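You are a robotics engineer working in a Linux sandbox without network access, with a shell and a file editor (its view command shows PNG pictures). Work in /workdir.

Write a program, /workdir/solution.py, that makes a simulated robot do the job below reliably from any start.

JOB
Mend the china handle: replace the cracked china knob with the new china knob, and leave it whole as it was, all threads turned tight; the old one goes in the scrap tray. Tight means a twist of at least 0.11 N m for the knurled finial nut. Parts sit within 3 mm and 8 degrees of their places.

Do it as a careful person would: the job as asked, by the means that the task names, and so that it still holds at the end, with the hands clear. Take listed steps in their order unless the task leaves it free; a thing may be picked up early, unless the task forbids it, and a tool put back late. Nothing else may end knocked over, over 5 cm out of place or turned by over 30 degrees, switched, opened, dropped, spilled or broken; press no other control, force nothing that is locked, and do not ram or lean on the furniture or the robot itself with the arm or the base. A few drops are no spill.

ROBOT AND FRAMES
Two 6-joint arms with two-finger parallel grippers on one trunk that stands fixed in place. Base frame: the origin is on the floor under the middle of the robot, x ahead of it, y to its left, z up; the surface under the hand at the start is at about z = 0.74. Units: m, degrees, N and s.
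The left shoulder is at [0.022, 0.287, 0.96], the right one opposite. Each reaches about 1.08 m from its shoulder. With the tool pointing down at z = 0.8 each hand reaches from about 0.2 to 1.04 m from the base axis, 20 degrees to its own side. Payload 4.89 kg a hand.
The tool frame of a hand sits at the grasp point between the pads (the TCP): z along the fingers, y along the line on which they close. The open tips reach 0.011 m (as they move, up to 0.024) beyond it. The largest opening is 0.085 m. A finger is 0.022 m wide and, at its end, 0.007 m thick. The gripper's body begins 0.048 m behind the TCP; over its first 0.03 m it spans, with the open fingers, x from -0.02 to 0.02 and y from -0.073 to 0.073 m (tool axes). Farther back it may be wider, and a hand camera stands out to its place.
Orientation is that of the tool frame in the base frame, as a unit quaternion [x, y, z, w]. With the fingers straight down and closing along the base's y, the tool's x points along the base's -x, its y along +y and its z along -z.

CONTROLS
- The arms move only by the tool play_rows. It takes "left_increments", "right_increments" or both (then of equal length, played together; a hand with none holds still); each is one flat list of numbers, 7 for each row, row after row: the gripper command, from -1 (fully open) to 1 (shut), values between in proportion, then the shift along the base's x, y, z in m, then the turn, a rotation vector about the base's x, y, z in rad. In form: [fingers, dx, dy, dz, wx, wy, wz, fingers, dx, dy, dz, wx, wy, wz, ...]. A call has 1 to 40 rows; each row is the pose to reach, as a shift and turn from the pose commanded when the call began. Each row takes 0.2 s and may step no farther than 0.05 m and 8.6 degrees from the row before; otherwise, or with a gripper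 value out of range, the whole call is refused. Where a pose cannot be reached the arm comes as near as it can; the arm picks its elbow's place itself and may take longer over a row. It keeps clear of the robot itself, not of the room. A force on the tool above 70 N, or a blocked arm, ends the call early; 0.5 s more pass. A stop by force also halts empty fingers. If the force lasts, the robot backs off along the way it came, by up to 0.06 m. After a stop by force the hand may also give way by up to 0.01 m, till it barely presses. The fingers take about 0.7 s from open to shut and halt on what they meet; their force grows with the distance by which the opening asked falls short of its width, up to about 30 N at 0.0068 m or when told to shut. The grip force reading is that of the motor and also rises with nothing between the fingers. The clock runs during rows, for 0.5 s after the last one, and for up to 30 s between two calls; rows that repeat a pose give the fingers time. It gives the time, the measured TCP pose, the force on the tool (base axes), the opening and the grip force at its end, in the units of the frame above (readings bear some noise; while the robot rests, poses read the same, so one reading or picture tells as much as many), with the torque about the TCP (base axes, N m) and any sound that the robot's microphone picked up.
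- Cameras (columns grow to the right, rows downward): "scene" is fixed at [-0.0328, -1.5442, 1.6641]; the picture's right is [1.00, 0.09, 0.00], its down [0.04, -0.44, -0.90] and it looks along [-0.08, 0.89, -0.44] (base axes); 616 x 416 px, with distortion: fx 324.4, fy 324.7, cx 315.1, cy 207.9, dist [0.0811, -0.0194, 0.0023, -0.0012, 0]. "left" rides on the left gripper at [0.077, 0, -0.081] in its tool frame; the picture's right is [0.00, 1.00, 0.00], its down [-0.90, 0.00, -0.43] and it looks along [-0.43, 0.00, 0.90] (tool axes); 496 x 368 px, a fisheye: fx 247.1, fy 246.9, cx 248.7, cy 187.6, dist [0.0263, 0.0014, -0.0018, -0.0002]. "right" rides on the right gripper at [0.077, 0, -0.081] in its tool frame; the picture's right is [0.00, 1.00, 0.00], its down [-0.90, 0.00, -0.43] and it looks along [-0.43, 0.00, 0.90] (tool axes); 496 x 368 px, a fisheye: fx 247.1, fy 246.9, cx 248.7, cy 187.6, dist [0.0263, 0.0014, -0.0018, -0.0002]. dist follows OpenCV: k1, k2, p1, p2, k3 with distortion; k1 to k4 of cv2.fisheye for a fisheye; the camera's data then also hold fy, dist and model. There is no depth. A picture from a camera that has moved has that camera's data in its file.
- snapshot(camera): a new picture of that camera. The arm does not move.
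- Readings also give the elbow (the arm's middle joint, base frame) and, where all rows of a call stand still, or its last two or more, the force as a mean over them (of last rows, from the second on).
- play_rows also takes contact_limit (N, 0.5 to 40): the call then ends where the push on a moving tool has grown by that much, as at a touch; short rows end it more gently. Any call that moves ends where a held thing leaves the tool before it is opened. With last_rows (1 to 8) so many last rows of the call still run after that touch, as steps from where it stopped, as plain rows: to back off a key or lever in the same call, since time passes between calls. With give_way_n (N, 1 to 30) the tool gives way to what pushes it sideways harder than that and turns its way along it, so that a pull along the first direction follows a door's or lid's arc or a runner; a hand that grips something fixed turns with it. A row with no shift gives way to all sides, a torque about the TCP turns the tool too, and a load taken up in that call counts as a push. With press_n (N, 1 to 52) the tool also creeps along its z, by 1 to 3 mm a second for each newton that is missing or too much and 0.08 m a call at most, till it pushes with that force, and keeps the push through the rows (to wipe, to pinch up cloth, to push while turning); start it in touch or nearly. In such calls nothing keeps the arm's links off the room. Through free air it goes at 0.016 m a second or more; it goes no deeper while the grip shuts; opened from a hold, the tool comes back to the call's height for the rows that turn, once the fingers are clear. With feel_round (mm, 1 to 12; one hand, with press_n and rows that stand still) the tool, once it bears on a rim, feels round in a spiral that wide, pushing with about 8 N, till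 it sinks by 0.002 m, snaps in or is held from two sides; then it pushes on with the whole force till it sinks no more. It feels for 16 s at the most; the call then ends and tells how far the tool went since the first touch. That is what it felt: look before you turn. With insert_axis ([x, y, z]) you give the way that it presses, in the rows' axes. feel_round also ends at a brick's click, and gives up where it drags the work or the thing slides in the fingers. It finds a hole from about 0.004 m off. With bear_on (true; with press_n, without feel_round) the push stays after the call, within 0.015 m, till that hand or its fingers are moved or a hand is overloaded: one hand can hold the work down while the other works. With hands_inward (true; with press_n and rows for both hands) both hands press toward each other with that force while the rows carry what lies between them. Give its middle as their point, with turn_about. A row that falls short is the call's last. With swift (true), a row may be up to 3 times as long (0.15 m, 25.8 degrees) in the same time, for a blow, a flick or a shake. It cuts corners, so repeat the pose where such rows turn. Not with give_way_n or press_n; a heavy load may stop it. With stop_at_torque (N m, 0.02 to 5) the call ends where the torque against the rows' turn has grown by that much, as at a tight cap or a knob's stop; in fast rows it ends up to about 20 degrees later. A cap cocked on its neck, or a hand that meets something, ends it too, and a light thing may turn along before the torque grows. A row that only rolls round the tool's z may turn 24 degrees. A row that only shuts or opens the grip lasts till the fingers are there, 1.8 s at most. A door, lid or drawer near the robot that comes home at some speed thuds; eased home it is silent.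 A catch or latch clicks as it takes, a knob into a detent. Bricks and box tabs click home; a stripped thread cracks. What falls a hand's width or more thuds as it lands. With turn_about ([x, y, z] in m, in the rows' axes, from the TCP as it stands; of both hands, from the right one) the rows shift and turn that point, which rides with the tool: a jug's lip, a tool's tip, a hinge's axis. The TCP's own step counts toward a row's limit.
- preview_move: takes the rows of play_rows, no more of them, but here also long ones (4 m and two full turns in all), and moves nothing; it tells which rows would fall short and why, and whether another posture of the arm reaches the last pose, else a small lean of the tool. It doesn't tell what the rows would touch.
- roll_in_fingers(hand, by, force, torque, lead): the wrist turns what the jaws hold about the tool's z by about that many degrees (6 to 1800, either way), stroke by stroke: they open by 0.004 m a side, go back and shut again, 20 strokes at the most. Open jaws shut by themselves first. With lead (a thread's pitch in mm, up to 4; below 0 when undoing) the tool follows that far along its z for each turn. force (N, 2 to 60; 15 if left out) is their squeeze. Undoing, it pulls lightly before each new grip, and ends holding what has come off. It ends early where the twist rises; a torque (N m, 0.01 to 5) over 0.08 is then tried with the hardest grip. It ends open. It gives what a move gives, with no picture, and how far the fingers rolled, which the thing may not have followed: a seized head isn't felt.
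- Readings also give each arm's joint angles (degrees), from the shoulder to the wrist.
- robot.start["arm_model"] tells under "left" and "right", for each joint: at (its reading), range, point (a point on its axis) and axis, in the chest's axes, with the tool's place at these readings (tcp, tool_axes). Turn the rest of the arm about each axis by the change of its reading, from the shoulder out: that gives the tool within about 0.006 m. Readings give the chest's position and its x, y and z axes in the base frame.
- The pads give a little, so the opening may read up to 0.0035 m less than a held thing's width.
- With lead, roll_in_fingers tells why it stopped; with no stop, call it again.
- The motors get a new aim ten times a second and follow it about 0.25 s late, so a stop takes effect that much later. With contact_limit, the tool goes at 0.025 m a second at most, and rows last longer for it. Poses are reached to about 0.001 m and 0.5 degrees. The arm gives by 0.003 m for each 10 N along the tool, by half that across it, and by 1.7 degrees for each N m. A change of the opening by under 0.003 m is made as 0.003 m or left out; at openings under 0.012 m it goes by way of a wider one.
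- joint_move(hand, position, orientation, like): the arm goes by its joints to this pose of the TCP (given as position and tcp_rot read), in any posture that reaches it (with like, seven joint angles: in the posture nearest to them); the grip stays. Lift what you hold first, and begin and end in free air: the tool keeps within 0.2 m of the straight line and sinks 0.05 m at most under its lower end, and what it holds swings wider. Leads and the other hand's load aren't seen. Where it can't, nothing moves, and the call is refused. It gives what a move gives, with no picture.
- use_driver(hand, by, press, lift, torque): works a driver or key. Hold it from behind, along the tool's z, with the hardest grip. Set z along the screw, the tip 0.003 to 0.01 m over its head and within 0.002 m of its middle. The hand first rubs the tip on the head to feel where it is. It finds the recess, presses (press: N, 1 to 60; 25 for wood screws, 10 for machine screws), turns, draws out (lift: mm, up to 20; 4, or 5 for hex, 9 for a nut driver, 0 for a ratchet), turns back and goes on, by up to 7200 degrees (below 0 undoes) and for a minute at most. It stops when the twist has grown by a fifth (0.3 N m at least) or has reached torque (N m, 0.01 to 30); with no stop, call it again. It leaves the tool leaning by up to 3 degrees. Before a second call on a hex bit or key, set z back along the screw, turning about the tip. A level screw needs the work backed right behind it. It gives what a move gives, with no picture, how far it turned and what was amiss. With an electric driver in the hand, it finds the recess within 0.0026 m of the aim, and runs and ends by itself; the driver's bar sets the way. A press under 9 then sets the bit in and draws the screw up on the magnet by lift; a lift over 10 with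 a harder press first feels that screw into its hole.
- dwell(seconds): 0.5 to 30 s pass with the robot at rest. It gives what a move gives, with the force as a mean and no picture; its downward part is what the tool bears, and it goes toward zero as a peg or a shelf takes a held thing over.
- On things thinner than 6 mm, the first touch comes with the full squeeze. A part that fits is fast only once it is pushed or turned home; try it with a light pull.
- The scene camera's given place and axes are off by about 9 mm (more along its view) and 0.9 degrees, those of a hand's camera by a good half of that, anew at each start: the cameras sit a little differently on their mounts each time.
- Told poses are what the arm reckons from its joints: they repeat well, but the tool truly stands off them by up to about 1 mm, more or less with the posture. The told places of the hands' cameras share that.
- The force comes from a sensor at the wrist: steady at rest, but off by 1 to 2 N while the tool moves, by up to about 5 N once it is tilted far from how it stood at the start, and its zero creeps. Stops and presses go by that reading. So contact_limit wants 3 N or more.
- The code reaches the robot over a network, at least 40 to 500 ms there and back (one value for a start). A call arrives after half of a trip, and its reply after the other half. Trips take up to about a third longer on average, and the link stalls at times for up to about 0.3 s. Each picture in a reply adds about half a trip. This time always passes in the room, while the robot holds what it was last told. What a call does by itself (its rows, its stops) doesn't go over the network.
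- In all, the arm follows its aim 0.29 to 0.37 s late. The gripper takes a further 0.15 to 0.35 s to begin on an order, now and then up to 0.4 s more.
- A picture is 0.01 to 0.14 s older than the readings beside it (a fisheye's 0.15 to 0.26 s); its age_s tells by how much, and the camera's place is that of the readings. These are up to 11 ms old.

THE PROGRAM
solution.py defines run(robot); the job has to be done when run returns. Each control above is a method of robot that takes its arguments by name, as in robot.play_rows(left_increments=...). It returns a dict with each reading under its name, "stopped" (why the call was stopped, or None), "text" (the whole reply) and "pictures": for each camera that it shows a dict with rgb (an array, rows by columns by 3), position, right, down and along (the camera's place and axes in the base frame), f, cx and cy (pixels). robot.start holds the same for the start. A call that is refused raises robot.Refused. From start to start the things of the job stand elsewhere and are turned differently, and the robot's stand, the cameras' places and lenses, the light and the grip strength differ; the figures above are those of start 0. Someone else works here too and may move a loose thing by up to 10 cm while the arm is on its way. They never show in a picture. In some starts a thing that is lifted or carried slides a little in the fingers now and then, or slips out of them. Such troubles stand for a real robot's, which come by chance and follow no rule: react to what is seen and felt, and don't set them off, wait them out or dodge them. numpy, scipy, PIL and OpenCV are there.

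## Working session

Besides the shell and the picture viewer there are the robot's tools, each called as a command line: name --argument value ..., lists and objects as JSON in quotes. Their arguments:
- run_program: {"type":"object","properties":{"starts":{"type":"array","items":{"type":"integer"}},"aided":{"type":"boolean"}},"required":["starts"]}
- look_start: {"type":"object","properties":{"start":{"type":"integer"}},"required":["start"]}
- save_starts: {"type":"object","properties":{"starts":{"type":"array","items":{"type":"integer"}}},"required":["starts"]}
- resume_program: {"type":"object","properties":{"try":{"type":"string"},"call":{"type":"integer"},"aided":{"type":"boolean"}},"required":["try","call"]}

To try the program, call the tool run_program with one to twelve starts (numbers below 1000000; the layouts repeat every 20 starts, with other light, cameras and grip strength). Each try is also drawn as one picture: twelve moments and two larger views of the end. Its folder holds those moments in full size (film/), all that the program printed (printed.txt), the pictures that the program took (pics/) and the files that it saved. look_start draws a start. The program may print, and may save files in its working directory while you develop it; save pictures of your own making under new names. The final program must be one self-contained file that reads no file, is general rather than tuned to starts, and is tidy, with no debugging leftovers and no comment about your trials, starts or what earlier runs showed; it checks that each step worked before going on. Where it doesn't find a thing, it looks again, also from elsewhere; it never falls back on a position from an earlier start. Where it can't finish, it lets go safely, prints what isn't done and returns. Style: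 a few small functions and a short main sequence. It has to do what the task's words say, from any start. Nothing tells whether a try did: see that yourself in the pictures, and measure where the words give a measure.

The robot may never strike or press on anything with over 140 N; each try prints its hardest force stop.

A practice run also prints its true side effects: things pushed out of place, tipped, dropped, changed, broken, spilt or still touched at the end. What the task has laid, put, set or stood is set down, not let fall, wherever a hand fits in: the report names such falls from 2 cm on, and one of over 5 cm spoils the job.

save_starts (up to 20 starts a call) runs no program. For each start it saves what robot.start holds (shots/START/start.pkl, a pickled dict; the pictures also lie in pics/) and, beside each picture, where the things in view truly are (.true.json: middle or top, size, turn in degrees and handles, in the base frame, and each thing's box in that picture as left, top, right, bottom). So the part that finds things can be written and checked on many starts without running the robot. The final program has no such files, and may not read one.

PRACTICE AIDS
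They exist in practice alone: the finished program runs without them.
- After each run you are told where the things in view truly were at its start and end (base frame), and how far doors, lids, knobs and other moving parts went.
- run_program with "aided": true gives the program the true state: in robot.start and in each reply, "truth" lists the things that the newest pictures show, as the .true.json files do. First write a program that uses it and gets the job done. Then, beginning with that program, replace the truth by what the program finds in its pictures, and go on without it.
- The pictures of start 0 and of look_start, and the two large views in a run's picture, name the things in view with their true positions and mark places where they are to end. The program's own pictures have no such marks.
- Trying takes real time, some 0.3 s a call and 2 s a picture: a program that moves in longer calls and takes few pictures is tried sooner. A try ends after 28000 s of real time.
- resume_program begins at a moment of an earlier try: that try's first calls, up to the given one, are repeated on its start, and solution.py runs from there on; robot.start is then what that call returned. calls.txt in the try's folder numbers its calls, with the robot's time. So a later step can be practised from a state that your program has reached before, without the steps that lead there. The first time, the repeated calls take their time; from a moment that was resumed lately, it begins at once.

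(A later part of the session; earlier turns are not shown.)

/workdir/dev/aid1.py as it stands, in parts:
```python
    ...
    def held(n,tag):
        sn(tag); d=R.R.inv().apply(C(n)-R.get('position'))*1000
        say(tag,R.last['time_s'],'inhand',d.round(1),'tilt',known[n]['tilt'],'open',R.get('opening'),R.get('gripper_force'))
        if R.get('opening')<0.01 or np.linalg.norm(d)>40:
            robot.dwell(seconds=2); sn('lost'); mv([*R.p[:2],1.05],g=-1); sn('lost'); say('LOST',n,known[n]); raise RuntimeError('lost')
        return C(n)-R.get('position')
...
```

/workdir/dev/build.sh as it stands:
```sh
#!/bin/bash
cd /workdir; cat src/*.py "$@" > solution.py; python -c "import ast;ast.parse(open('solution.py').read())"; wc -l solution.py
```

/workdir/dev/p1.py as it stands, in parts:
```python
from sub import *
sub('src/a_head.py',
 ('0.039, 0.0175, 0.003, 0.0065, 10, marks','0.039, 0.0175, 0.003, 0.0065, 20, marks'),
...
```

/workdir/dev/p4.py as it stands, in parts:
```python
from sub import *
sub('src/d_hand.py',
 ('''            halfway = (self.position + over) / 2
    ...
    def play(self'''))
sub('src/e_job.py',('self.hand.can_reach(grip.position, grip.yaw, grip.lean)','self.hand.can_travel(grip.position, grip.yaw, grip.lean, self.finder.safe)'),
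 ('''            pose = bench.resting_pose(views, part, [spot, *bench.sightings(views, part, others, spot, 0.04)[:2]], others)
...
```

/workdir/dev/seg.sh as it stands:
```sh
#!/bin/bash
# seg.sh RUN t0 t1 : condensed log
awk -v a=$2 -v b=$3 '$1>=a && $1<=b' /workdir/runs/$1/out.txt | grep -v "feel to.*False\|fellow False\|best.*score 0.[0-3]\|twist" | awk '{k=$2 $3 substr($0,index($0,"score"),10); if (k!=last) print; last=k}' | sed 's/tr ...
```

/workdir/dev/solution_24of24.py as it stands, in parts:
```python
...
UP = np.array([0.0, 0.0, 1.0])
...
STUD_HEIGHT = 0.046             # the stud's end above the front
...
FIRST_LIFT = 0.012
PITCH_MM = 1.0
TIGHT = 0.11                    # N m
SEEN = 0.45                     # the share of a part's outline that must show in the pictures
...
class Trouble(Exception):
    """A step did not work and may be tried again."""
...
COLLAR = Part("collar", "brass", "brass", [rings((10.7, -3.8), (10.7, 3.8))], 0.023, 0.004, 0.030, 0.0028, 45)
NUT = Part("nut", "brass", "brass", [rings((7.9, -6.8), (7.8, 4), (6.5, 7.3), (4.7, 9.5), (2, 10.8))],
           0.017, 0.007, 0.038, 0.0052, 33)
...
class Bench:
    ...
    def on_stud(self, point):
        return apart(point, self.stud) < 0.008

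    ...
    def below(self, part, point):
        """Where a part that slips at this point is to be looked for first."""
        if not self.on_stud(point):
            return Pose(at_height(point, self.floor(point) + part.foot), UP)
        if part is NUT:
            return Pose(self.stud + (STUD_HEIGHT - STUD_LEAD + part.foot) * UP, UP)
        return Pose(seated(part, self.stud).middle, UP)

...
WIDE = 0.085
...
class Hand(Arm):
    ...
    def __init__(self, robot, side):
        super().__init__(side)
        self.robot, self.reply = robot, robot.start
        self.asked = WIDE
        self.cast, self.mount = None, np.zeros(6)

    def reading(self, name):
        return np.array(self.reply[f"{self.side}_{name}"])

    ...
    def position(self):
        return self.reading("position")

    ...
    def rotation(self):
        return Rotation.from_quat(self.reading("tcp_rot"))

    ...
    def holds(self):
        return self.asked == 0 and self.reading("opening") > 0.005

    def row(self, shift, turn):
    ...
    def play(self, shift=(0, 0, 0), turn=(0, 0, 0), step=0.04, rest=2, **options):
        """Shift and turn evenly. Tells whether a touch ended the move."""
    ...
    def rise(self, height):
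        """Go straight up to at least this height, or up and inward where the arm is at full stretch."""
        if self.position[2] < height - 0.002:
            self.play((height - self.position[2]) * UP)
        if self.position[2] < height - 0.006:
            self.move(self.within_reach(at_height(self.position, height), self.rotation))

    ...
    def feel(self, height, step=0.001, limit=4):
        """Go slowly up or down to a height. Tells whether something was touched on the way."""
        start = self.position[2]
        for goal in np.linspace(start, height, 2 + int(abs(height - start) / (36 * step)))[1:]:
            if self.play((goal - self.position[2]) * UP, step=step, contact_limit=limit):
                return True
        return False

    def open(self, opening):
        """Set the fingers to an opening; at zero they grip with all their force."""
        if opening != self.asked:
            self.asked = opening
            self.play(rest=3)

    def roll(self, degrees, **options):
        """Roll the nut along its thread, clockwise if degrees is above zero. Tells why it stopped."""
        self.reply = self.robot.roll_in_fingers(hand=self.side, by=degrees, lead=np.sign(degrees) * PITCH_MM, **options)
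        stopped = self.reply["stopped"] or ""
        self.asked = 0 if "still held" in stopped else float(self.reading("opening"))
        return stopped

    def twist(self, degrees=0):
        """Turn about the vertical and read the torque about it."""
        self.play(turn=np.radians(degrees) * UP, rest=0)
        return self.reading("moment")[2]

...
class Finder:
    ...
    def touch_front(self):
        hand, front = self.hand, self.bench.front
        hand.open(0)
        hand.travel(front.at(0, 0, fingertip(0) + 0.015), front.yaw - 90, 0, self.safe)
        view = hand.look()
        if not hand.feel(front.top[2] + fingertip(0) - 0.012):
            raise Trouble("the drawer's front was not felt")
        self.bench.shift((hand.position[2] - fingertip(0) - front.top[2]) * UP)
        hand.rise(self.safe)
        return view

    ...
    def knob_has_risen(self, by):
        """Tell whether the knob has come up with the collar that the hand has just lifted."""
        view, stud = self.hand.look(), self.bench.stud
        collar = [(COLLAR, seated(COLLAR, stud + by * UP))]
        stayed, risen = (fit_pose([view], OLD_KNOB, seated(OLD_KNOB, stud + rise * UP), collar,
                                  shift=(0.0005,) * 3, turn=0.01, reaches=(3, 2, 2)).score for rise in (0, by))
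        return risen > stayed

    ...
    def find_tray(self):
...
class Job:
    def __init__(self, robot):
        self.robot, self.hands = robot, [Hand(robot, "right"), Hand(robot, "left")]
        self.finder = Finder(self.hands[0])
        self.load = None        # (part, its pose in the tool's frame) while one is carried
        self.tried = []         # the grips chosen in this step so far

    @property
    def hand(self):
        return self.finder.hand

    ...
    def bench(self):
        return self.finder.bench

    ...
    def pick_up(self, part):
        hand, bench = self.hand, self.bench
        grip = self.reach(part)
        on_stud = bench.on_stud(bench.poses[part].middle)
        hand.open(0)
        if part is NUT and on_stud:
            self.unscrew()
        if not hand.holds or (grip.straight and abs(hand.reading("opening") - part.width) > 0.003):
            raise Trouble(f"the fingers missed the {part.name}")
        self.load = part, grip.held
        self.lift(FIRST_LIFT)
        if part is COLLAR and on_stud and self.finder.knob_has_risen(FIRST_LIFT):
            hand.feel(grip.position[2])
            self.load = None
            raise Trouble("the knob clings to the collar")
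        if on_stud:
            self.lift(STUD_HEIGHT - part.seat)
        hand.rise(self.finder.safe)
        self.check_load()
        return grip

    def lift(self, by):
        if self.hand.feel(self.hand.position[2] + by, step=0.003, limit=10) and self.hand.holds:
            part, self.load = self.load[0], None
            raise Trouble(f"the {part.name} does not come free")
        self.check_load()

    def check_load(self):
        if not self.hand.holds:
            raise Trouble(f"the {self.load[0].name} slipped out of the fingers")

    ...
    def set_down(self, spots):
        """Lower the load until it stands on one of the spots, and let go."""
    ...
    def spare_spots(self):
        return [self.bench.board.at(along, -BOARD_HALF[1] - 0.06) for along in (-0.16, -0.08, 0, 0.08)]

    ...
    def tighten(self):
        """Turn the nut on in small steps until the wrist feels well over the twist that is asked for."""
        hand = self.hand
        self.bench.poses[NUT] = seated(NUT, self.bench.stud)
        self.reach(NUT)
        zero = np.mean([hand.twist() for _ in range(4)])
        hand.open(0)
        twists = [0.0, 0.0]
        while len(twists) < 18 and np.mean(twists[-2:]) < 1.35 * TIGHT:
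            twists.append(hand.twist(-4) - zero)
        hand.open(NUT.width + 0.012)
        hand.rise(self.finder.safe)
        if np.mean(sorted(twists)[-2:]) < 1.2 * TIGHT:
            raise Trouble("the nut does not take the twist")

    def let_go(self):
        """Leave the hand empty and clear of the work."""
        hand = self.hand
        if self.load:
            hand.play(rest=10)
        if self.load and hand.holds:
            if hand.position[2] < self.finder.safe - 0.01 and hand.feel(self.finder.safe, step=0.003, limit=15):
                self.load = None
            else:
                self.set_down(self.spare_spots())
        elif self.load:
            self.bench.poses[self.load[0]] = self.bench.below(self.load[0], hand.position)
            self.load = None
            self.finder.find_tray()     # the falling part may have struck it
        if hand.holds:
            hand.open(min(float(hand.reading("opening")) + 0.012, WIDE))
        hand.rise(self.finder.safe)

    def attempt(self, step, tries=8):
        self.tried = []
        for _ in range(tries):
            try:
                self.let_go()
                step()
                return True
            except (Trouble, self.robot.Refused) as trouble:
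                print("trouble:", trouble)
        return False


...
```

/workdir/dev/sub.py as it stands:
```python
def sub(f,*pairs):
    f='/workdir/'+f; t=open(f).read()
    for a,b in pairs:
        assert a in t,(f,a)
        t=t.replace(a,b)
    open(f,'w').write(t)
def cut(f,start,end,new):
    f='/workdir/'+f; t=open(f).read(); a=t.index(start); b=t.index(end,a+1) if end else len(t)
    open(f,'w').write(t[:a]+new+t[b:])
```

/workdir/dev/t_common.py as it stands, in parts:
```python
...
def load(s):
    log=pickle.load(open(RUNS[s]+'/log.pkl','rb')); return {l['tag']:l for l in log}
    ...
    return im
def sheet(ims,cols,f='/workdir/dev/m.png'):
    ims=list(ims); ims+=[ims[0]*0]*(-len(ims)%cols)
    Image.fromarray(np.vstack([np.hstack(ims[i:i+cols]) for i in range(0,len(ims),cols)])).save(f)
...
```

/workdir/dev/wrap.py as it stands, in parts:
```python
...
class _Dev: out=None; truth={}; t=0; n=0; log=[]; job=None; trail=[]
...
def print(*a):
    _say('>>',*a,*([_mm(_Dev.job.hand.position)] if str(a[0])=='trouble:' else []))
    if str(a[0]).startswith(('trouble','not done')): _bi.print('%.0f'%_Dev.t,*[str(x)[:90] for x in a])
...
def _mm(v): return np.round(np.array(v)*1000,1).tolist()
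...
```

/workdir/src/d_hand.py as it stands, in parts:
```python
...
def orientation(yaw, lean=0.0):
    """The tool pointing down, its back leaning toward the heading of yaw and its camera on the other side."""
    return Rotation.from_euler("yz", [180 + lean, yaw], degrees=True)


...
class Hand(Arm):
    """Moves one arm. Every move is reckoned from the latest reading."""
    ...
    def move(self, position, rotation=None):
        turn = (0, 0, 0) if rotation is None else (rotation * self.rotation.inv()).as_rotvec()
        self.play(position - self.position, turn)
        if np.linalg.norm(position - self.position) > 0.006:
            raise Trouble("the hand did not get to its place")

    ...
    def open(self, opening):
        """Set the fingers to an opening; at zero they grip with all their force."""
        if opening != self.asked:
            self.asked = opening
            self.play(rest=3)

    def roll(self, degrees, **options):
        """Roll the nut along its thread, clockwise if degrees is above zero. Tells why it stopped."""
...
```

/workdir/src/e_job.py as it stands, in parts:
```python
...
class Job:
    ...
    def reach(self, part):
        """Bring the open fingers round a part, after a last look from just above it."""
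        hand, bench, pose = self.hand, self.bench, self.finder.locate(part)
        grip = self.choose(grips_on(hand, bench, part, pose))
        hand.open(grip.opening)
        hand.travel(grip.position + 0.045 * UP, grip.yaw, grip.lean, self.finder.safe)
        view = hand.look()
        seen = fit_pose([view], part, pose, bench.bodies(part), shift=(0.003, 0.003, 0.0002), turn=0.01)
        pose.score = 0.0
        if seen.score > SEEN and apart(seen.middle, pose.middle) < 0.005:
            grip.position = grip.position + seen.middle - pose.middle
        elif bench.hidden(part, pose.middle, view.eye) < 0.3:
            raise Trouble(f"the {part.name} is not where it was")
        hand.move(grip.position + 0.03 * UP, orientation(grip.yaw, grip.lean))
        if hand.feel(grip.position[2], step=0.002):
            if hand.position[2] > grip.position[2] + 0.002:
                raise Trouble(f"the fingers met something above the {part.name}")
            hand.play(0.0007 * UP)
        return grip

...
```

```bash
cd /workdir && for d in runs/035_start6[89] runs/035_start7[025] runs/036_start75; do echo $d; grep "twist" $d/out.txt | awk '{printf "%s%s ", $4,$5} END {print ""}' | cut -c1-900; done; cat dev/sc_stale.py dev/sc_tw.py
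```

```text
runs/035_start68
900537.0 ()0.02 ()0.02 ()0.02 ()0.02 (-4,)0.07 (-4,)0.08 (-4,)0.14 (-4,)0.23 
runs/035_start69
900526.0 ()0.0 ()-0.02 ()-0.01 ()-0.01 (-4,)0.04 (-4,)0.1 (-4,)0.17 (-4,)0.2 
runs/035_start70
900529.0 ()0.0 ()0.01 ()0.01 ()0.01 (-4,)0.08 (-4,)0.17 (-4,)0.19 
runs/035_start72
900544.0 ()0.01 ()0.01 ()0.01 ()0.01 (-4,)0.1 (-4,)0.13 (-4,)0.16 (-4,)0.14 (-4,)0.23 
runs/035_start75
900531.0 ()-0.02 ()-0.02 ()-0.02 ()-0.02 (-4,)0.02 (-4,)-0.02 (-4,)0.06 (-4,)0.08 (-4,)0.11 (-4,)0.1 (-4,)0.07 (-4,)0.06 (-4,)0.06 (-4,)0.01 (-4,)-0.03 (-4,)0.0 (-4,)0.06 (-4,)0.12 (-4,)0.12 (-4,)0.09 
runs/036_start75



import random as _random
_stale=set()
def _spoil(j,part):
    b=j.bench; r=_random.Random(int(b.stud[0]*1e6)+len(_stale))
    if part in _stale or part not in b.poses or b.on_stud(b.poses[part].middle): return
    _stale.add(part); p=b.poses[part]
    for _ in range(500):
        q=p.middle+r.uniform(.008,.1)*heading(r.uniform(0,360)); q[2]=b.floor(q)+part.foot
        if abs(q[2]-p.middle[2])<.011 and b.crowding(Pose(q,UP).place(np.vstack(part.pieces))+.005*UP,b.blocks(part))<3: break
    else: return
    print('trouble: TEST STALE',part.name,_mm(q-p.middle)); b.poses[part]=Pose(q,UP,1.0)
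_take=Job.take
def _take2(j,part): _spoil(j,part); return _take(j,part)
Job.take=_take2
_sd=Job.set_down
def _sd2(j,spots):
    if j.load[0] is OLD_KNOB and 'tray' not in _stale:
        _stale.add('tray'); b=j.bench; r=_random.Random(int(b.stud[1]*1e6)); d=r.uniform(.035,.08)*heading(r.uniform(180,300))
        b.tray.top+=d; print('trouble: TEST STALE tray',_mm(d))
    return _sd(j,spots)
Job.set_down=_sd2


def run(robot):
    side='left' if abs(robot.start['left_position'][1]-.13)<.01 else 'right'
    h=Hand(robot,side); h.asked=float(h.reading('opening'))
    def ang():
        t=[t for t in robot.snapshot(camera=side)['truth'] if t['name']=='knurled finial nut'][0]
        return [v for k,v in t.items() if 'turn' in k or 'yaw' in k][0]
    def series(step,n): return [round(float(h.twist(step)),2) for _ in range(n)]
    print(side,'zero',series(0,2),ang())
    h.open(0); print('shut',series(0,2),h.reading('gripper_force'),ang())
    for k in range(3): print(series(-2,12),ang())
    h.open(.029); print('open',series(0,1),ang()); h.play(turn=np.radians(72)*UP)
    for kw in (dict(force=60,torque=.25),dict(force=60,torque=1)):
        print(kw,h.roll(100,**kw),h.reply.get('fingers rolled'),ang())
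    h.open(0); print('shut',series(0,2),h.reading('gripper_force'),ang())
    for k in range(2): print('fast',series(-8,6),ang())
    h.open(.029); h.open(0)
    for k in range(4): print('undo',series(2,6),ang())grep: runs/036_start75/out.txt: No such file or directory
```

```bash
cd /workdir/dev && cat > /tmp/ed.py <<'EOF'
import sys; sys.path.insert(0,'/workdir/dev')
from sub import sub,cut
sub('src/d_hand.py',
("""        self.asked = WIDE
        self.cast,""","""        self.asked = WIDE
        self.gripped, self.tare = 0.0, 0.0      # the opening and the upward force at the last grip
        self.cast,"""),
("""        return self.asked == 0 and self.reading("opening") > 0.005
""","""        \"\"\"Whether the fingers are shut on what they gripped, rather than on nothing or on the bare stud.\"\"\"
        return self.asked == 0 and self.reading("opening") > max(0.6 * self.gripped, 0.0065)

    @property
    def weight(self):
        return self.tare - self.reading("ft_force")[2]
"""),
("""    def roll(self, degrees""","""    def grip(self):
        self.tare = self.reading("ft_force")[2]
        self.open(0)
        self.gripped = self.reading("opening")

    def roll(self, degrees"""))
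sub('src/e_job.py',
("""        hand.open(0)
        if part is NUT and on_stud:""","""        hand.grip()
        if part is NUT and on_stud:"""),
("""        self.lift(FIRST_LIFT)
        if part is COLLAR and on_stud and self.finder.knob_has_risen(FIRST_LIFT):
            hand.feel(grip.position[2])
            self.load = None
""","""        self.lift(hand.position[2] + FIRST_LIFT)
        if part is COLLAR and on_stud and self.finder.knob_has_risen(FIRST_LIFT):
            hand.feel(grip.position[2])
            self.unload()
"""),
("self.lift(STUD_HEIGHT - part.seat)","self.lift(hand.position[2] + STUD_HEIGHT - part.seat)"),
("""        self.load = None
        self.bench.poses[part] = self.bench.below(part, hand.position + hand.rotation.apply(held.middle))
        self.bench.poses[part].score = float(exact)
""","""        self.unload().score = float(exact)
"""),
("""        self.load = None
        self.bench.poses[part] = self.bench.below(part, self.bench.stud)
""","""        self.unload()
"""),
("""        self.load = None
        self.bench.poses[NUT] = self.bench.below(NUT, self.bench.stud)
        hand.roll(720)
        self.bench.poses[NUT].middle[2] -= 2 * PITCH_MM / 1000
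        self.bench.poses[NUT].score = 1.0
""","""        pose = self.unload()
        hand.roll(720)
        pose.middle[2] -= 2 * PITCH_MM / 1000
        pose.score = 1.0
"""),
("""        while len(twists) < 18 and np.mean(twists[-2:]) < 1.35 * TIGHT:
            twists.append(hand.twist(-4) - zero)""","""        while len(twists) < 40 and np.mean(twists[-2:]) < 1.35 * TIGHT:
            twists.append(hand.twist(-2) - zero)"""))
cut('src/e_job.py',"    def lift(self, by):","    def check_load","""    def lift(self, height):
        \"\"\"Draw the load gently upward. If it holds back it is lowered again, or the drawer would come along.\"\"\"
        hand, start, part = self.hand, self.hand.position, self.load[0]
        stuck = hand.feel(height, step=0.003, limit=10) or (self.bench.on_stud(start) and hand.weight > HEAVY)
        self.check_load()
        if stuck:
            hand.feel(start[2], limit=10)
            self.unload()
            raise Trouble(f"the {part.name} does not come free")

    def unload(self):
        \"\"\"Reckon the load as left under the hand. Gives its likely pose.\"\"\"
        (part, held), self.load = self.load, None
        self.bench.poses[part] = self.bench.below(part, self.hand.position + self.hand.rotation.apply(held.middle))
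        return self.bench.poses[part]

""")
cut('src/e_job.py',"    def let_go(self):","    def attempt","""    def let_go(self):
        \"\"\"Leave the hand empty and clear of the work.\"\"\"
        hand = self.hand
        if self.load:
            hand.play(rest=10)
        dropped = self.load and not hand.holds
        if dropped:
            self.unload()
        elif self.load:
            self.lift(max(hand.position[2], self.finder.safe))
            self.set_down(self.spare_spots())
        if hand.asked == 0:
            hand.open(min(float(hand.reading("opening")) + 0.012, WIDE))
        hand.rise(self.finder.safe)
        if dropped:
            self.finder.find_tray()     # the falling part may have struck it

""")
sub('src/a_head.py',("""TIGHT = 0.11 ""","""HEAVY = 3.5                     # N; a load that weighs more has the drawer hanging from it
TIGHT = 0.11 """))
EOF
python /tmp/ed.py && cd .. && git diff --stat 2>/dev/null; diff <(cat src/*.py) dev/solution_24of24.py
```

```text
28d27
< HEAVY = 3.5                     # N; a load that weighs more has the drawer hanging from it
573d571
<         self.gripped, self.tare = 0.0, 0.0      # the opening and the upward force at the last grip
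596,601c594
<         """Whether the fingers are shut on what they gripped, rather than on nothing or on the bare stud."""
<         return self.asked == 0 and self.reading("opening") > max(0.6 * self.gripped, 0.0065)
< 
<     @property
<     def weight(self):
<         return self.tare - self.reading("ft_force")[2]
---
>         return self.asked == 0 and self.reading("opening") > 0.005
660,664d652
<     def grip(self):
<         self.tare = self.reading("ft_force")[2]
<         self.open(0)
<         self.gripped = self.reading("opening")
< 
1005c993
<         hand.grip()
---
>         hand.open(0)
1011c999
<         self.lift(hand.position[2] + FIRST_LIFT)
---
>         self.lift(FIRST_LIFT)
1014c1002
<             self.unload()
---
>             self.load = None
1017c1005
<             self.lift(hand.position[2] + STUD_HEIGHT - part.seat)
---
>             self.lift(STUD_HEIGHT - part.seat)
1022,1029c1010,1012
<     def lift(self, height):
<         """Draw the load gently upward. If it holds back it is lowered again, or the drawer would come along."""
<         hand, start, part = self.hand, self.hand.position, self.load[0]
<         stuck = hand.feel(height, step=0.003, limit=10) or (self.bench.on_stud(start) and hand.weight > HEAVY)
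<         self.check_load()
<         if stuck:
<             hand.feel(start[2], limit=10)
<             self.unload()
---
>     def lift(self, by):
>         if self.hand.feel(self.hand.position[2] + by, step=0.003, limit=10) and self.hand.holds:
>             part, self.load = self.load[0], None
1031,1036c1014
< 
<     def unload(self):
<         """Reckon the load as left under the hand. Gives its likely pose."""
<         (part, held), self.load = self.load, None
<         self.bench.poses[part] = self.bench.below(part, self.hand.position + self.hand.rotation.apply(held.middle))
<         return self.bench.poses[part]
---
>         self.check_load()
1062c1040,1042
<         self.unload().score = float(exact)
---
>         self.load = None
>         self.bench.poses[part] = self.bench.below(part, hand.position + hand.rotation.apply(held.middle))
>         self.bench.poses[part].score = float(exact)
1127c1107,1108
<         self.unload()
---
>         self.load = None
>         self.bench.poses[part] = self.bench.below(part, self.bench.stud)
1138c1119,1120
<         pose = self.unload()
---
>         self.load = None
>         self.bench.poses[NUT] = self.bench.below(NUT, self.bench.stud)
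1140,1141c1122,1123
<         pose.middle[2] -= 2 * PITCH_MM / 1000
<         pose.score = 1.0
---
>         self.bench.poses[NUT].middle[2] -= 2 * PITCH_MM / 1000
>         self.bench.poses[NUT].score = 1.0
1157,1158c1139,1140
<         while len(twists) < 40 and np.mean(twists[-2:]) < 1.35 * TIGHT:
<             twists.append(hand.twist(-2) - zero)
---
>         while len(twists) < 18 and np.mean(twists[-2:]) < 1.35 * TIGHT:
>             twists.append(hand.twist(-4) - zero)
1169,1171c1151,1155
<         dropped = self.load and not hand.holds
<         if dropped:
<             self.unload()
---
>         if self.load and hand.holds:
>             if hand.position[2] < self.finder.safe - 0.01 and hand.feel(self.finder.safe, step=0.003, limit=15):
>                 self.load = None
>             else:
>                 self.set_down(self.spare_spots())
1173,1175c1157,1160
<             self.lift(max(hand.position[2], self.finder.safe))
<             self.set_down(self.spare_spots())
<         if hand.asked == 0:
---
>             self.bench.poses[self.load[0]] = self.bench.below(self.load[0], hand.position)
>             self.load = None
>             self.finder.find_tray()     # the falling part may have struck it
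>         if hand.holds:
1178,1179d1162
<         if dropped:
<             self.finder.find_tray()     # the falling part may have struck it
```

```bash
cd /workdir/dev && cat > /tmp/ed.py <<'EOF'
import sys; sys.path.insert(0,'/workdir/dev')
from sub import sub,cut
sub('src/d_hand.py',
("""        self.asked = WIDE
        self.gripped, self.tare = 0.0, 0.0      # the opening and the upward force at the last grip
""","""        self.asked = self.reached = WIDE        # the opening that was last asked for, and the one that came of it
        self.tare = 0.0                         # the upward force that the empty hand reads
"""),
("0.6 * self.gripped","0.6 * self.reached"),
("""    def grip(self):
        self.tare = self.reading("ft_force")[2]
        self.open(0)
        self.gripped = self.reading("opening")

""",""),
("""            self.play(rest=3)
""","""            self.play(rest=3)
            self.reached = self.reading("opening")
"""))
sub('src/e_job.py',
("hand.grip()","hand.open(0)"),
("""        hand.move(grip.position + 0.03 * UP, orientation(grip.yaw, grip.lean))
""","""        hand.move(grip.position + 0.03 * UP, orientation(grip.yaw, grip.lean))
        hand.tare = hand.reading("ft_force")[2]
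"""))
EOF
python /tmp/ed.py
cat > sc_stud.py <<'EOF'


# slips on the stud (going up and going down), a false "come off", and a trouble with the load held high
import random as _random
_done=set()
_feel0=Hand.feel
def _drop(h,what):
    g=1-2*min(float(h.reading('opening'))+.006,WIDE)/WIDE
    h.reply=h.robot.play_rows(**{h.side+'_increments':np.ravel([[g,0,0,0,0,0,0]]*3).tolist()})
    raise Trouble('TEST DROP %s at %s'%(what,_mm(h.position)))
def _feel1(h,z,**k):
    j=_Dev.job
    if j and j.load and h.holds and j.bench.on_stud(h.position):
        part=j.load[0]; up=z>h.position[2]; key=(part.name,up)
        r=_random.Random(int(j.bench.stud[0]*1e6)+len(_done))
        if key not in _done and ((up and z-h.position[2]>.0125) or (not up and k.get('step')==.002)):
            _done.add(key)
            _feel0(h,h.position[2]+r.uniform(.1,.7)*(z-h.position[2]),**k); _drop(h,key)
    return _feel0(h,z,**k)
Hand.feel=_feel1
_un=Job.unscrew
def _un1(j):
    if 'un' not in _done and int(j.bench.stud[1]*1e5)%2:
        _done.add('un'); print('trouble: TEST not unscrewed'); return
    _un(j)
Job.unscrew=_un1
_th=Job.thread
def _th1(j):
    if 'high' not in _done:
        _done.add('high'); raise Trouble('TEST held high')
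    end=_th(j)
    if 'low' not in _done:
        _done.add('low'); raise Trouble('TEST held on the stud')
    return end
Job.thread=_th1
EOF
cd .. && dev/build.sh dev/wrap.py dev/sc_stud.py
```

```text
1311 solution.py
```

run_program --starts '[71,62,75,66]' --aided true

```text
start 71: the program ran to its end; ended at 1374 s after 444 calls; force stops 0; side effects: none; picture: runs/037_start71/film.png
truly, at the start (base frame, m): china knob middle [0.477, -0.151, 0.762], turned 45.0 degrees; brass collar middle [0.56, 0.03, 0.888], turned -90.0 degrees; knurled finial nut middle [0.56, 0.03, 0.901], turned -90.0 degrees; cracked china knob middle [0.56, 0.03, 0.87], turned -90.0 degrees; scrap tray top [0.587, -0.154, 0.753], turned -71.0 degrees; painted drawer middle [0.56, 0.085, 0.829], turned -90.0 degrees; drawer work board middle [0.58, 0.05, 0.759], turned -90.0 degrees; scrap tray middle [0.587, -0.154, 0.76], turned -71.0 degrees; drawer knob leaflet middle [0.813, -0.02, 0.873], turned -91.0 degrees
truly, at the end (base frame, m): china knob middle [0.56, 0.03, 0.87], turned 130.0 degrees; brass collar middle [0.56, 0.03, 0.888], turned 36.0 degrees; knurled finial nut middle [0.56, 0.03, 0.901], turned -122.0 degrees; cracked china knob middle [0.588, -0.154, 0.766], turned 0.0 degrees; scrap tray top [0.587, -0.154, 0.753], turned -71.0 degrees; scrap tray middle [0.587, -0.154, 0.76], turned -71.0 degrees; painted drawer middle [0.56, 0.085, 0.829], turned -90.0 degrees; drawer knob leaflet middle [0.813, -0.02, 0.873], turned -91.0 degrees; drawer work board middle [0.58, 0.05, 0.759], turned -90.0 degrees
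367 trouble: TEST DROP ('collar', np.True_) at [558.2, 28.9, 925.5]
467 trouble: TEST DROP ('cracked knob', np.True_) at [559.5, 29.0, 914.3]
621 trouble: TEST held high
699 trouble: TEST held on the stud
707 trouble: TEST DROP ('new knob', np.True_) at [559.4, 30.0, 947.6]
782 trouble: TEST DROP ('new knob', np.False_) at [559.9, 29.6, 912.9]
943 trouble: TEST DROP ('collar', np.False_) at [559.3, 29.8, 917.6]

start 62: the program ran to its end; ended at 1320 s after 482 calls; force stops 0; side effects: none; picture: runs/037_start62/film.png
truly, at the start (base frame, m): china knob middle [0.627, -0.081, 0.762], turned 60.0 degrees; brass collar middle [0.66, 0.08, 0.888], turned -90.0 degrees; knurled finial nut middle [0.66, 0.08, 0.901], turned -90.0 degrees; cracked china knob middle [0.66, 0.08, 0.87], turned -90.0 degrees; scrap tray top [0.73, -0.1, 0.753], turned -90.0 degrees; painted drawer middle [0.66, 0.135, 0.829], turned -90.0 degrees; drawer work board middle [0.68, 0.1, 0.759], turned -90.0 degrees
truly, at the end (base frame, m): china knob middle [0.66, 0.082, 0.87], turned 149.0 degrees; brass collar middle [0.66, 0.082, 0.888], turned -37.0 degrees; knurled finial nut middle [0.661, 0.082, 0.901], turned 57.0 degrees; cracked china knob middle [0.731, -0.098, 0.766], turned 2.0 degrees; scrap tray top [0.73, -0.099, 0.753], turned -90.0 degrees; scrap tray middle [0.73, -0.099, 0.76], turned -90.0 degrees; painted drawer middle [0.661, 0.137, 0.829], turned -90.0 degrees; drawer work board middle [0.68, 0.101, 0.759], turned -90.0 degrees; drawer knob leaflet middle [0.946, 0.162, 0.873], turned -88.0 degrees
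379 trouble: the knob clings to the collar
414 trouble: TEST DROP ('collar', np.True_) at [660.5, 81.1, 933.2]
496 trouble: TEST DROP ('cracked knob', np.True_) at [659.9, 80.6, 909.5]
630 trouble: TEST held high
697 trouble: TEST held on the stud
704 trouble: TEST DROP ('new knob', np.True_) at [660.5, 80.3, 941.1]
770 trouble: TEST DROP ('new knob', np.False_) at [659.9, 80.2, 908.5]
920 trouble: TEST DROP ('collar', np.False_) at [660.0, 80.9, 918.7]

start 75: the program ran to its end; ended at 1474 s after 535 calls; force stops 0; side effects: none; picture: runs/037_start75/film.png
truly, at the start (base frame, m): china knob middle [0.645, 0.078, 0.762], turned -91.0 degrees; brass collar middle [0.56, 0.13, 0.888], turned -90.0 degrees; knurled finial nut middle [0.56, 0.13, 0.901], turned -90.0 degrees; cracked china knob middle [0.56, 0.13, 0.87], turned -90.0 degrees; scrap tray top [0.63, -0.05, 0.753], turned -90.0 degrees; painted drawer middle [0.56, 0.185, 0.829], turned -90.0 degrees; scrap tray middle [0.63, -0.05, 0.76], turned -90.0 degrees
truly, at the end (base frame, m): china knob middle [0.559, 0.128, 0.87], turned 2.0 degrees; brass collar middle [0.559, 0.128, 0.888], turned 46.0 degrees; knurled finial nut middle [0.559, 0.129, 0.901], turned -54.0 degrees; cracked china knob middle [0.631, -0.052, 0.766], turned 9.0 degrees; scrap tray top [0.63, -0.051, 0.753], turned -90.0 degrees; scrap tray middle [0.63, -0.051, 0.76], turned -90.0 degrees; painted drawer middle [0.559, 0.184, 0.829], turned -90.0 degrees; drawer work board middle [0.58, 0.149, 0.759], turned -90.0 degrees; drawer knob leaflet middle [0.84, 0.205, 0.873], turned -97.0 degrees
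125 trouble: TEST not unscrewed
131 trouble: the nut does not come free
391 trouble: the knob clings to the collar
430 trouble: TEST DROP ('collar', np.True_) at [560.8, 128.7, 933.1]
523 trouble: TEST DROP ('cracked knob', np.True_) at [561.5, 129.3, 923.3]
672 trouble: TEST held high
745 trouble: TEST held on the stud
752 trouble: TEST DROP ('new knob', np.True_) at [559.7, 129.7, 937.8]
824 trouble: TEST DROP ('new knob', np.False_) at [559.9, 129.4, 923.4]
954 trouble: the collar is not where it was
1024 trouble: TEST DROP ('collar', np.False_) at [559.8, 128.0, 918.2]

start 66: the program ran to its end; ended at 1814 s after 582 calls; force stops 0; side effects: none; picture: runs/037_start66/film.png
truly, at the start (base frame, m): china knob middle [0.689, -0.117, 0.762], turned 45.0 degrees; brass collar middle [0.71, 0.03, 0.888], turned -90.0 degrees; knurled finial nut middle [0.71, 0.03, 0.901], turned -90.0 degrees; cracked china knob middle [0.71, 0.03, 0.87], turned -90.0 degrees; scrap tray top [0.78, -0.15, 0.753], turned -90.0 degrees; painted drawer middle [0.71, 0.085, 0.829], turned -90.0 degrees; drawer work board middle [0.73, 0.05, 0.759], turned -90.0 degrees; scrap tray middle [0.78, -0.15, 0.76], turned -90.0 degrees
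truly, at the end (base frame, m): china knob middle [0.71, 0.029, 0.87], turned 107.0 degrees; brass collar middle [0.711, 0.029, 0.888], turned -35.0 degrees; knurled finial nut middle [0.71, 0.029, 0.901], turned 56.0 degrees; cracked china knob middle [0.778, -0.149, 0.766], turned -3.0 degrees; scrap tray top [0.78, -0.15, 0.753], turned -90.0 degrees; scrap tray middle [0.78, -0.15, 0.76], turned -90.0 degrees; painted drawer middle [0.71, 0.084, 0.829], turned -90.0 degrees; drawer knob leaflet middle [1.01, -0.022, 0.873], turned -87.0 degrees; drawer work board middle [0.73, 0.05, 0.759], turned -90.0 degrees
373 trouble: TEST DROP ('collar', np.True_) at [709.0, 30.5, 932.9]
476 trouble: TEST DROP ('cracked knob', np.True_) at [710.1, 30.7, 918.5]
630 trouble: TEST held high
677 trouble: the new knob is not where it was
844 trouble: TEST held on the stud
852 trouble: TEST DROP ('new knob', np.True_) at [709.8, 29.7, 951.9]
931 trouble: TEST DROP ('new knob', np.False_) at [709.7, 30.1, 905.8]
958 trouble: something lies where the new knob was to go
969 trouble: stopped in row 32 (right hand): the held thing left the tool; the commanded pose is now th
1379 trouble: TEST DROP ('collar', np.False_) at [710.3, 30.1, 917.2]
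```

```bash
cd /workdir && dev/seg.sh 037_start66 625 1200 170; for d in runs/037_*; do echo $d; grep "twist" $d/out.txt | awk '{printf "%s ", $NF} END {print ""}' | cut -c1-900; done
```

```text
 630.0 #182 >> trouble: TEST held high [687.9, -117.2, 963.4]
 635.0 #185 choose [554.1, -108.9, 773.7] yaw 0 lean 0 open 0.051 cost 0.01
 656.1 #190 feel to 761.7 True [554.3, -108.8, 773.3] open 0.0385 26.7 F [0.6, 0.0, 0.9]
 660.8 #193 choose [554.3, -108.9, 773.7] yaw -45 lean 0 open 0.053 cost 0.09
 676.8 #198 fit [34] new knob at [554.3, -108.9, 757.1] tilt 0 head 0 score 0.00 ERR [7.3, -51.9, 0.1] tt 0
 676.8 #198 >> trouble: the new knob is not where it was [553.9, -109.3, 818.2]
 792.9 #242 best [43, 44] new knob at [546.4, -57.7, 757.5] tilt 0 head -161 score 0.81 ERR [-0.6, -0.7, 0.5] tt 0
 792.9 #243 choose [546.4, -57.7, 773.7] yaw 0 lean 0 open 0.053 cost 0.00
 813.0 #249 fit [45] new knob at [546.4, -57.5, 757.2] tilt 0 head 174 score 0.76 ERR [-0.6, -0.5, 0.2] tt 0
 837.4 #258 feel to 928.7 True [709.5, 34.4, 934.0] open 0.0385 27.1 F [0.3, 0.0, 1.4]
 843.9 #261 >> trouble: TEST held on the stud [709.8, 29.8, 928.9]
 852.4 #264 >> trouble: TEST DROP ('new knob', np.True_) at [709.8, 29.7, 951.9] [709.8, 29.7, 951.9]
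 862.9 #269 tray [779.2, -149.6, 770.6] [0.78, -0.15, 0.76]
 874.5 #274 best [47, 48] new knob at [709.7, 30.3, 874.9] tilt 0 head 52 score 0.77 ERR [-0.3, -0.8, 0.9] tt 0
 874.5 #275 choose [709.7, 30.3, 890.7] yaw 45 lean 0 open 0.053 cost 0.26
 889.7 #280 fit [49] new knob at [710.0, 30.4, 874.2] tilt 0 head 51 score 0.76 ERR [0.0, -0.6, 0.2] tt 0
 918.2 #290 feel to 928.7 True [708.9, 33.6, 934.3] open 0.0382 26.6 F [1.1, -0.4, 1.1]
 930.7 #295 >> trouble: TEST DROP ('new knob', np.False_) at [709.7, 30.1, 905.8] [709.7, 30.1, 905.8]
 940.0 #298 choose [554.4, -28.9, 773.7] yaw 0 lean 0 open 0.051 cost 0.01
 956.2 #302 feel to 761.7 True [554.9, -28.8, 789.1] open 0.0256 27.0 F [0.4, -0.4, 0.8]
 957.9 #303 feel to 761.7 True [554.9, -28.8, 789.1] open 0.0256 26.7 F [0.2, -0.5, 0.5]
 957.9 #303 >> trouble: something lies where the new knob was to go [554.9, -28.8, 789.1]
 968.8 #305 >> trouble: stopped in row 32 (right hand): the held thing left the tool; the commanded pose is now the measured one [554.3, -29.2, 876.1]
 979.5 #310 tray [779.2, -149.7, 770.6] [0.78, -0.15, 0.76]
1046.5 #332 best [54, 55] new knob at [552.9, -82.3, 747.9] tilt 179 head 90 score 0.69 ERR [-0.1, -0.3, -1.1] tt 180
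1046.5 #332 best [54, 55] new knob at [552.9, -82.2, 748.0] tilt 180 head 85 score 0.70 ERR [-0.1, -0.2, -1.0] tt 180
1046.5 #332 best [54, 55] new knob at [552.9, -82.2, 748.1] tilt 179 head 79 score 0.69 ERR [-0.1, -0.3, -0.9] tt 180
1046.5 #333 choose [538.7, -81.0, 765.1] yaw -5 lean -42 open 0.053 cost 18.30
1071.6 #339 fit [56] new knob at [551.2, -82.0, 749.2] tilt 180 head 54 score 0.73 ERR [-1.8, -0.0, 0.2] tt 180
1085.9 #345 choose [566.4, -116.1, 775.2] yaw -30 lean 42 open 0.051 cost 0.06
1108.0 #350 feel to 763.2 True [566.4, -115.9, 777.5] open 0.0371 26.4 F [1.3, 0.1, 2.1]
1144.4 #362 best [57, 58] new knob at [557.6, -104.8, 757.8] tilt 92 head 143 score 0.78 ERR [-1.2, -0.2, -1.0] tt 90
1144.4 #363 choose [549.1, -97.7, 771.7] yaw -40 lean -42 open 0.053 cost 1.77
1166.6 #369 fit [59] new knob at [556.1, -103.7, 759.4] tilt 92 head 144 score 0.54 ERR [-2.7, 0.9, 0.5] tt 90
1180.9 #375 choose [554.7, 40.0, 770.6] yaw -90 lean 42 open 0.051 cost 0.17
runs/037_start62
0.0256 0.03 0.04 0.03 0.03 0.1 0.07 0.07 0.04 0.09 0.12 0.12 0.15 0.2 0.22 
runs/037_start66
0.0256 0.02 0.02 0.02 0.02 0.09 0.07 0.05 0.03 0.02 0.05 0.1 0.11 0.17 0.17 
runs/037_start71
0.0255 -0.02 -0.02 -0.03 -0.03 0.05 0.07 0.01 -0.01 0.03 0.07 0.11 0.15 
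runs/037_start75
0.0256 -0.01 -0.01 -0.01 -0.02 0.03 0.03 0.0 -0.03 -0.01 0.04 0.08 0.12 0.13 0.09 0.11 0.12 0.1 0.09 0.11 0.1 0.08 0.05 0.04 0.04 0.0 -0.02 -0.03 -0.02 0.02 0.08 0.09 0.07 0.1 0.12 0.1 0.1 0.07 0.09 0.06 0.05 0.05 0.03 
```

```bash
cd /workdir && dev/seg.sh 037_start75 115 140 170; dev/seg.sh 037_start75 900 1000 170
```

```text
 117.0 #54 fit [16] nut at [559.4, 129.2, 898.4] tilt 0 head 90 score 0.98 ERR [-0.6, -0.8, -0.6] tt 0
 125.4 #57 >> trouble: TEST not unscrewed
 131.0 #59 >> trouble: the nut does not come free [559.3, 129.3, 919.7]
 905.4 #315 feel to 886.5 True [561.6, 129.5, 890.4] open 0.0376 20.7 F [0.0, -0.9, 1.9]
 936.6 #332 fit [50, 51, 52] new knob at [559.8, 128.5, 874.4] tilt 0 head 143 score 0.70 ERR [-0.1, -0.5, 0.4] tt 0
 936.6 #332 check_stud True [560.0, 128.6, 853.4] drawer [0.561, 0.184, 0.829]
 936.6 #332 >> done: fit the new knob
 938.8 #334 choose [537.1, 184.3, 878.9] yaw 90 lean 0 open 0.037 cost 3.15
 953.5 #340 fit [53] collar at [536.8, 184.8, 857.4] tilt 0 head -134 score 0.44 ERR [-1.2, -0.2, -0.6] tt 0
 953.5 #340 >> trouble: the collar is not where it was [537.1, 183.9, 923.6]
 978.1 #352 best [54, 55] collar at [537.7, 183.8, 857.7] tilt 0 head -76 score 0.66 ERR [-0.3, -1.2, -0.3] tt 0
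 978.1 #352 best [54, 55] nut at [535.5, 183.9, 852.5] tilt 33 head 178 score 0.50 ERR [-48.6, -0.0, -8.8] tt 0
 978.1 #353 choose [537.7, 183.8, 878.7] yaw -90 lean 0 open 0.037 cost 3.46
 990.6 #359 fit [56] collar at [537.8, 183.8, 857.2] tilt 0 head -79 score 0.89 ERR [-0.2, -1.2, -0.8] tt 0
```

```bash
cd /workdir/dev && cat > /tmp/ed.py <<'EOF'
import sys; sys.path.insert(0,'/workdir/dev')
from sub import sub,cut
cut('src/e_job.py',"    def unload(self):","    def check_load","""    def load_place(self):
        return self.hand.position + self.hand.rotation.apply(self.load[1].middle)

    def threaded(self):
        \"\"\"Whether the load is well down the stud.\"\"\"
        underside = self.load_place() - self.load[0].foot * UP
        return self.bench.on_stud(underside) and underside[2] < self.bench.stud[2] + STUD_HEIGHT - 0.007

    def unload(self):
        \"\"\"Reckon the load as left under the hand. Gives its likely pose.\"\"\"
        part = self.load[0]
        self.bench.poses[part], self.load = self.bench.below(part, self.load_place()), None
        return self.bench.poses[part]

""")
sub('src/e_job.py',
("""        elif self.load:
            self.lift(max""","""        elif self.load and self.threaded():
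            hand.feel(hand.position[2] - STUD_HEIGHT)
            self.unload()
        elif self.load:
            self.lift(max"""))
EOF
python /tmp/ed.py; cd ..; dev/build.sh dev/wrap.py dev/sc_stud.py; sed -n '/    def let_go/,/def attempt/p' src/e_job.py
```

```text
1322 solution.py
    def let_go(self):
        """Leave the hand empty and clear of the work."""
        hand = self.hand
        if self.load:
            hand.play(rest=10)
        dropped = self.load and not hand.holds
        if dropped:
            self.unload()
        elif self.load and self.threaded():
            hand.feel(hand.position[2] - STUD_HEIGHT)
            self.unload()
        elif self.load:
            self.lift(max(hand.position[2], self.finder.safe))
            self.set_down(self.spare_spots())
        if hand.asked == 0:
            hand.open(min(float(hand.reading("opening")) + 0.012, WIDE))
        hand.rise(self.finder.safe)
        if dropped:
            self.finder.find_tray()     # the falling part may have struck it

    def attempt(self, step, tries=8):
```

run_program --starts '[66,63,65,69]' --aided true

```text
start 66: the program ran to its end; ended at 1433 s after 465 calls; force stops 0; side effects: none; picture: runs/038_start66/film.png
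truly, at the start (base frame, m): china knob middle [0.689, -0.117, 0.762], turned 45.0 degrees; brass collar middle [0.71, 0.03, 0.888], turned -90.0 degrees; knurled finial nut middle [0.71, 0.03, 0.901], turned -90.0 degrees; cracked china knob middle [0.71, 0.03, 0.87], turned -90.0 degrees; scrap tray top [0.78, -0.15, 0.753], turned -90.0 degrees; painted drawer middle [0.71, 0.085, 0.829], turned -90.0 degrees; drawer work board middle [0.73, 0.05, 0.759], turned -90.0 degrees; scrap tray middle [0.78, -0.15, 0.76], turned -90.0 degrees
truly, at the end (base frame, m): china knob middle [0.709, 0.029, 0.87], turned -38.0 degrees; brass collar middle [0.709, 0.029, 0.888], turned 144.0 degrees; knurled finial nut middle [0.71, 0.029, 0.901], turned 128.0 degrees; cracked china knob middle [0.779, -0.15, 0.766], turned -2.0 degrees; scrap tray top [0.78, -0.15, 0.753], turned -90.0 degrees; scrap tray middle [0.78, -0.15, 0.76], turned -90.0 degrees; painted drawer middle [0.71, 0.084, 0.829], turned -90.0 degrees; drawer knob leaflet middle [1.01, -0.022, 0.873], turned -87.0 degrees; drawer work board middle [0.73, 0.05, 0.759], turned -90.0 degrees
130 trouble: TEST not unscrewed
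136 trouble: the nut does not come free
397 trouble: TEST DROP ('collar', np.True_) at [709.3, 29.0, 924.7]
500 trouble: TEST DROP ('cracked knob', np.True_) at [710.2, 29.9, 916.6]
653 trouble: TEST held high
730 trouble: TEST held on the stud
738 trouble: TEST DROP ('new knob', np.True_) at [709.4, 28.9, 946.0]
816 trouble: TEST DROP ('new knob', np.False_) at [709.3, 30.2, 912.6]
986 trouble: TEST DROP ('collar', np.False_) at [710.9, 29.4, 919.1]

start 63: the program ran to its end; ended at 1258 s after 467 calls; force stops 0; side effects: none; picture: runs/038_start63/film.png
truly, at the start (base frame, m): china knob middle [0.445, -0.02, 0.753], turned 125.0 degrees; brass collar middle [0.56, 0.18, 0.888], turned -90.0 degrees; knurled finial nut middle [0.56, 0.18, 0.901], turned -90.0 degrees; cracked china knob middle [0.56, 0.18, 0.87], turned -90.0 degrees; scrap tray top [0.573, -0.02, 0.753], turned 70.0 degrees; scrap tray middle [0.573, -0.02, 0.76], turned 70.0 degrees; painted drawer middle [0.56, 0.235, 0.829], turned -90.0 degrees; drawer knob leaflet middle [0.822, 0.084, 0.873], turned -90.0 degrees; drawer work board middle [0.58, 0.2, 0.759], turned -90.0 degrees
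truly, at the end (base frame, m): china knob middle [0.56, 0.179, 0.87], turned 64.0 degrees; brass collar middle [0.56, 0.179, 0.888], turned -54.0 degrees; knurled finial nut middle [0.56, 0.18, 0.901], turned 68.0 degrees; cracked china knob middle [0.575, -0.02, 0.766], turned -29.0 degrees; scrap tray top [0.573, -0.02, 0.753], turned 70.0 degrees; scrap tray middle [0.573, -0.02, 0.76], turned 70.0 degrees; drawer knob leaflet middle [0.822, 0.084, 0.873], turned -90.0 degrees; painted drawer middle [0.56, 0.235, 0.829], turned -90.0 degrees; drawer work board middle [0.58, 0.2, 0.759], turned -90.0 degrees
346 trouble: TEST DROP ('collar', np.True_) at [558.8, 178.9, 926.5]
433 trouble: TEST DROP ('cracked knob', np.True_) at [559.6, 178.6, 913.2]
569 trouble: TEST held high
637 trouble: TEST held on the stud
645 trouble: TEST DROP ('new knob', np.True_) at [560.3, 179.4, 950.8]
710 trouble: TEST DROP ('new knob', np.False_) at [560.1, 179.2, 923.7]
849 trouble: TEST DROP ('collar', np.False_) at [560.6, 179.3, 918.6]

start 65: the program ran to its end; ended at 1459 s after 584 calls; force stops 0; side effects: none; picture: runs/038_start65/film.png
truly, at the start (base frame, m): china knob middle [0.497, -0.101, 0.753], turned -59.0 degrees; brass collar middle [0.61, 0.08, 0.888], turned -90.0 degrees; knurled finial nut middle [0.61, 0.08, 0.901], turned -90.0 degrees; cracked china knob middle [0.61, 0.08, 0.87], turned -90.0 degrees; scrap tray top [0.622, -0.13, 0.753], turned -125.0 degrees; painted drawer middle [0.61, 0.135, 0.829], turned -90.0 degrees; scrap tray middle [0.622, -0.13, 0.76], turned -125.0 degrees; drawer work board middle [0.63, 0.1, 0.759], turned -90.0 degrees
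truly, at the end (base frame, m): china knob middle [0.611, 0.08, 0.87], turned 21.0 degrees; brass collar middle [0.611, 0.08, 0.888], turned 178.0 degrees; knurled finial nut middle [0.61, 0.079, 0.901], turned -110.0 degrees; cracked china knob middle [0.622, -0.129, 0.766], turned -50.0 degrees; scrap tray top [0.622, -0.13, 0.753], turned -125.0 degrees; scrap tray middle [0.622, -0.13, 0.76], turned -125.0 degrees; painted drawer middle [0.611, 0.134, 0.829], turned -90.0 degrees; drawer work board middle [0.63, 0.1, 0.759], turned -90.0 degrees; drawer knob leaflet middle [0.888, 0.088, 0.873], turned -89.0 degrees
393 trouble: the knob clings to the collar
427 trouble: TEST DROP ('collar', np.True_) at [611.0, 80.0, 929.2]
464 trouble: the collar slipped out of the fingers
507 trouble: stopped in row 4 (right hand): the held thing left the tool; the commanded pose is now the
567 trouble: TEST DROP ('cracked knob', np.True_) at [611.3, 79.4, 909.0]
698 trouble: TEST held high
764 trouble: TEST held on the stud
771 trouble: TEST DROP ('new knob', np.True_) at [610.6, 79.6, 943.3]
838 trouble: TEST DROP ('new knob', np.False_) at [610.6, 80.6, 905.9]
982 trouble: TEST DROP ('collar', np.False_) at [611.5, 80.6, 916.0]
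1098 trouble: stopped in row 4 (right hand): the held thing left the tool; the commanded pose is now the

start 69: the program ran to its end; ended at 1334 s after 468 calls; force stops 0; side effects: none; picture: runs/038_start69/film.png
truly, at the start (base frame, m): china knob middle [0.704, 0.073, 0.762], turned 23.0 degrees; brass collar middle [0.61, 0.08, 0.888], turned -90.0 degrees; knurled finial nut middle [0.61, 0.08, 0.901], turned -90.0 degrees; cracked china knob middle [0.61, 0.08, 0.87], turned -90.0 degrees; scrap tray top [0.68, -0.1, 0.753], turned -90.0 degrees; scrap tray middle [0.68, -0.1, 0.76], turned -90.0 degrees; painted drawer middle [0.61, 0.135, 0.829], turned -90.0 degrees; drawer knob leaflet middle [0.889, 0.151, 0.873], turned -96.0 degrees
truly, at the end (base frame, m): china knob middle [0.61, 0.079, 0.87], turned -45.0 degrees; brass collar middle [0.61, 0.08, 0.888], turned -145.0 degrees; knurled finial nut middle [0.61, 0.079, 0.901], turned -163.0 degrees; cracked china knob middle [0.679, -0.1, 0.766], turned 159.0 degrees; scrap tray top [0.68, -0.1, 0.753], turned -90.0 degrees; scrap tray middle [0.68, -0.1, 0.76], turned -90.0 degrees; painted drawer middle [0.61, 0.134, 0.829], turned -90.0 degrees; drawer work board middle [0.63, 0.1, 0.759], turned -90.0 degrees; drawer knob leaflet middle [0.889, 0.151, 0.873], turned -96.0 degrees
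115 trouble: TEST not unscrewed
121 trouble: the nut does not come free
394 trouble: TEST DROP ('collar', np.True_) at [609.6, 79.2, 929.3]
485 trouble: TEST DROP ('cracked knob', np.True_) at [610.5, 78.8, 926.2]
630 trouble: TEST held high
706 trouble: TEST held on the stud
712 trouble: TEST DROP ('new knob', np.True_) at [609.7, 79.4, 936.6]
780 trouble: TEST DROP ('new knob', np.False_) at [610.3, 79.5, 916.5]
925 trouble: TEST DROP ('collar', np.False_) at [610.3, 79.1, 918.0]
```

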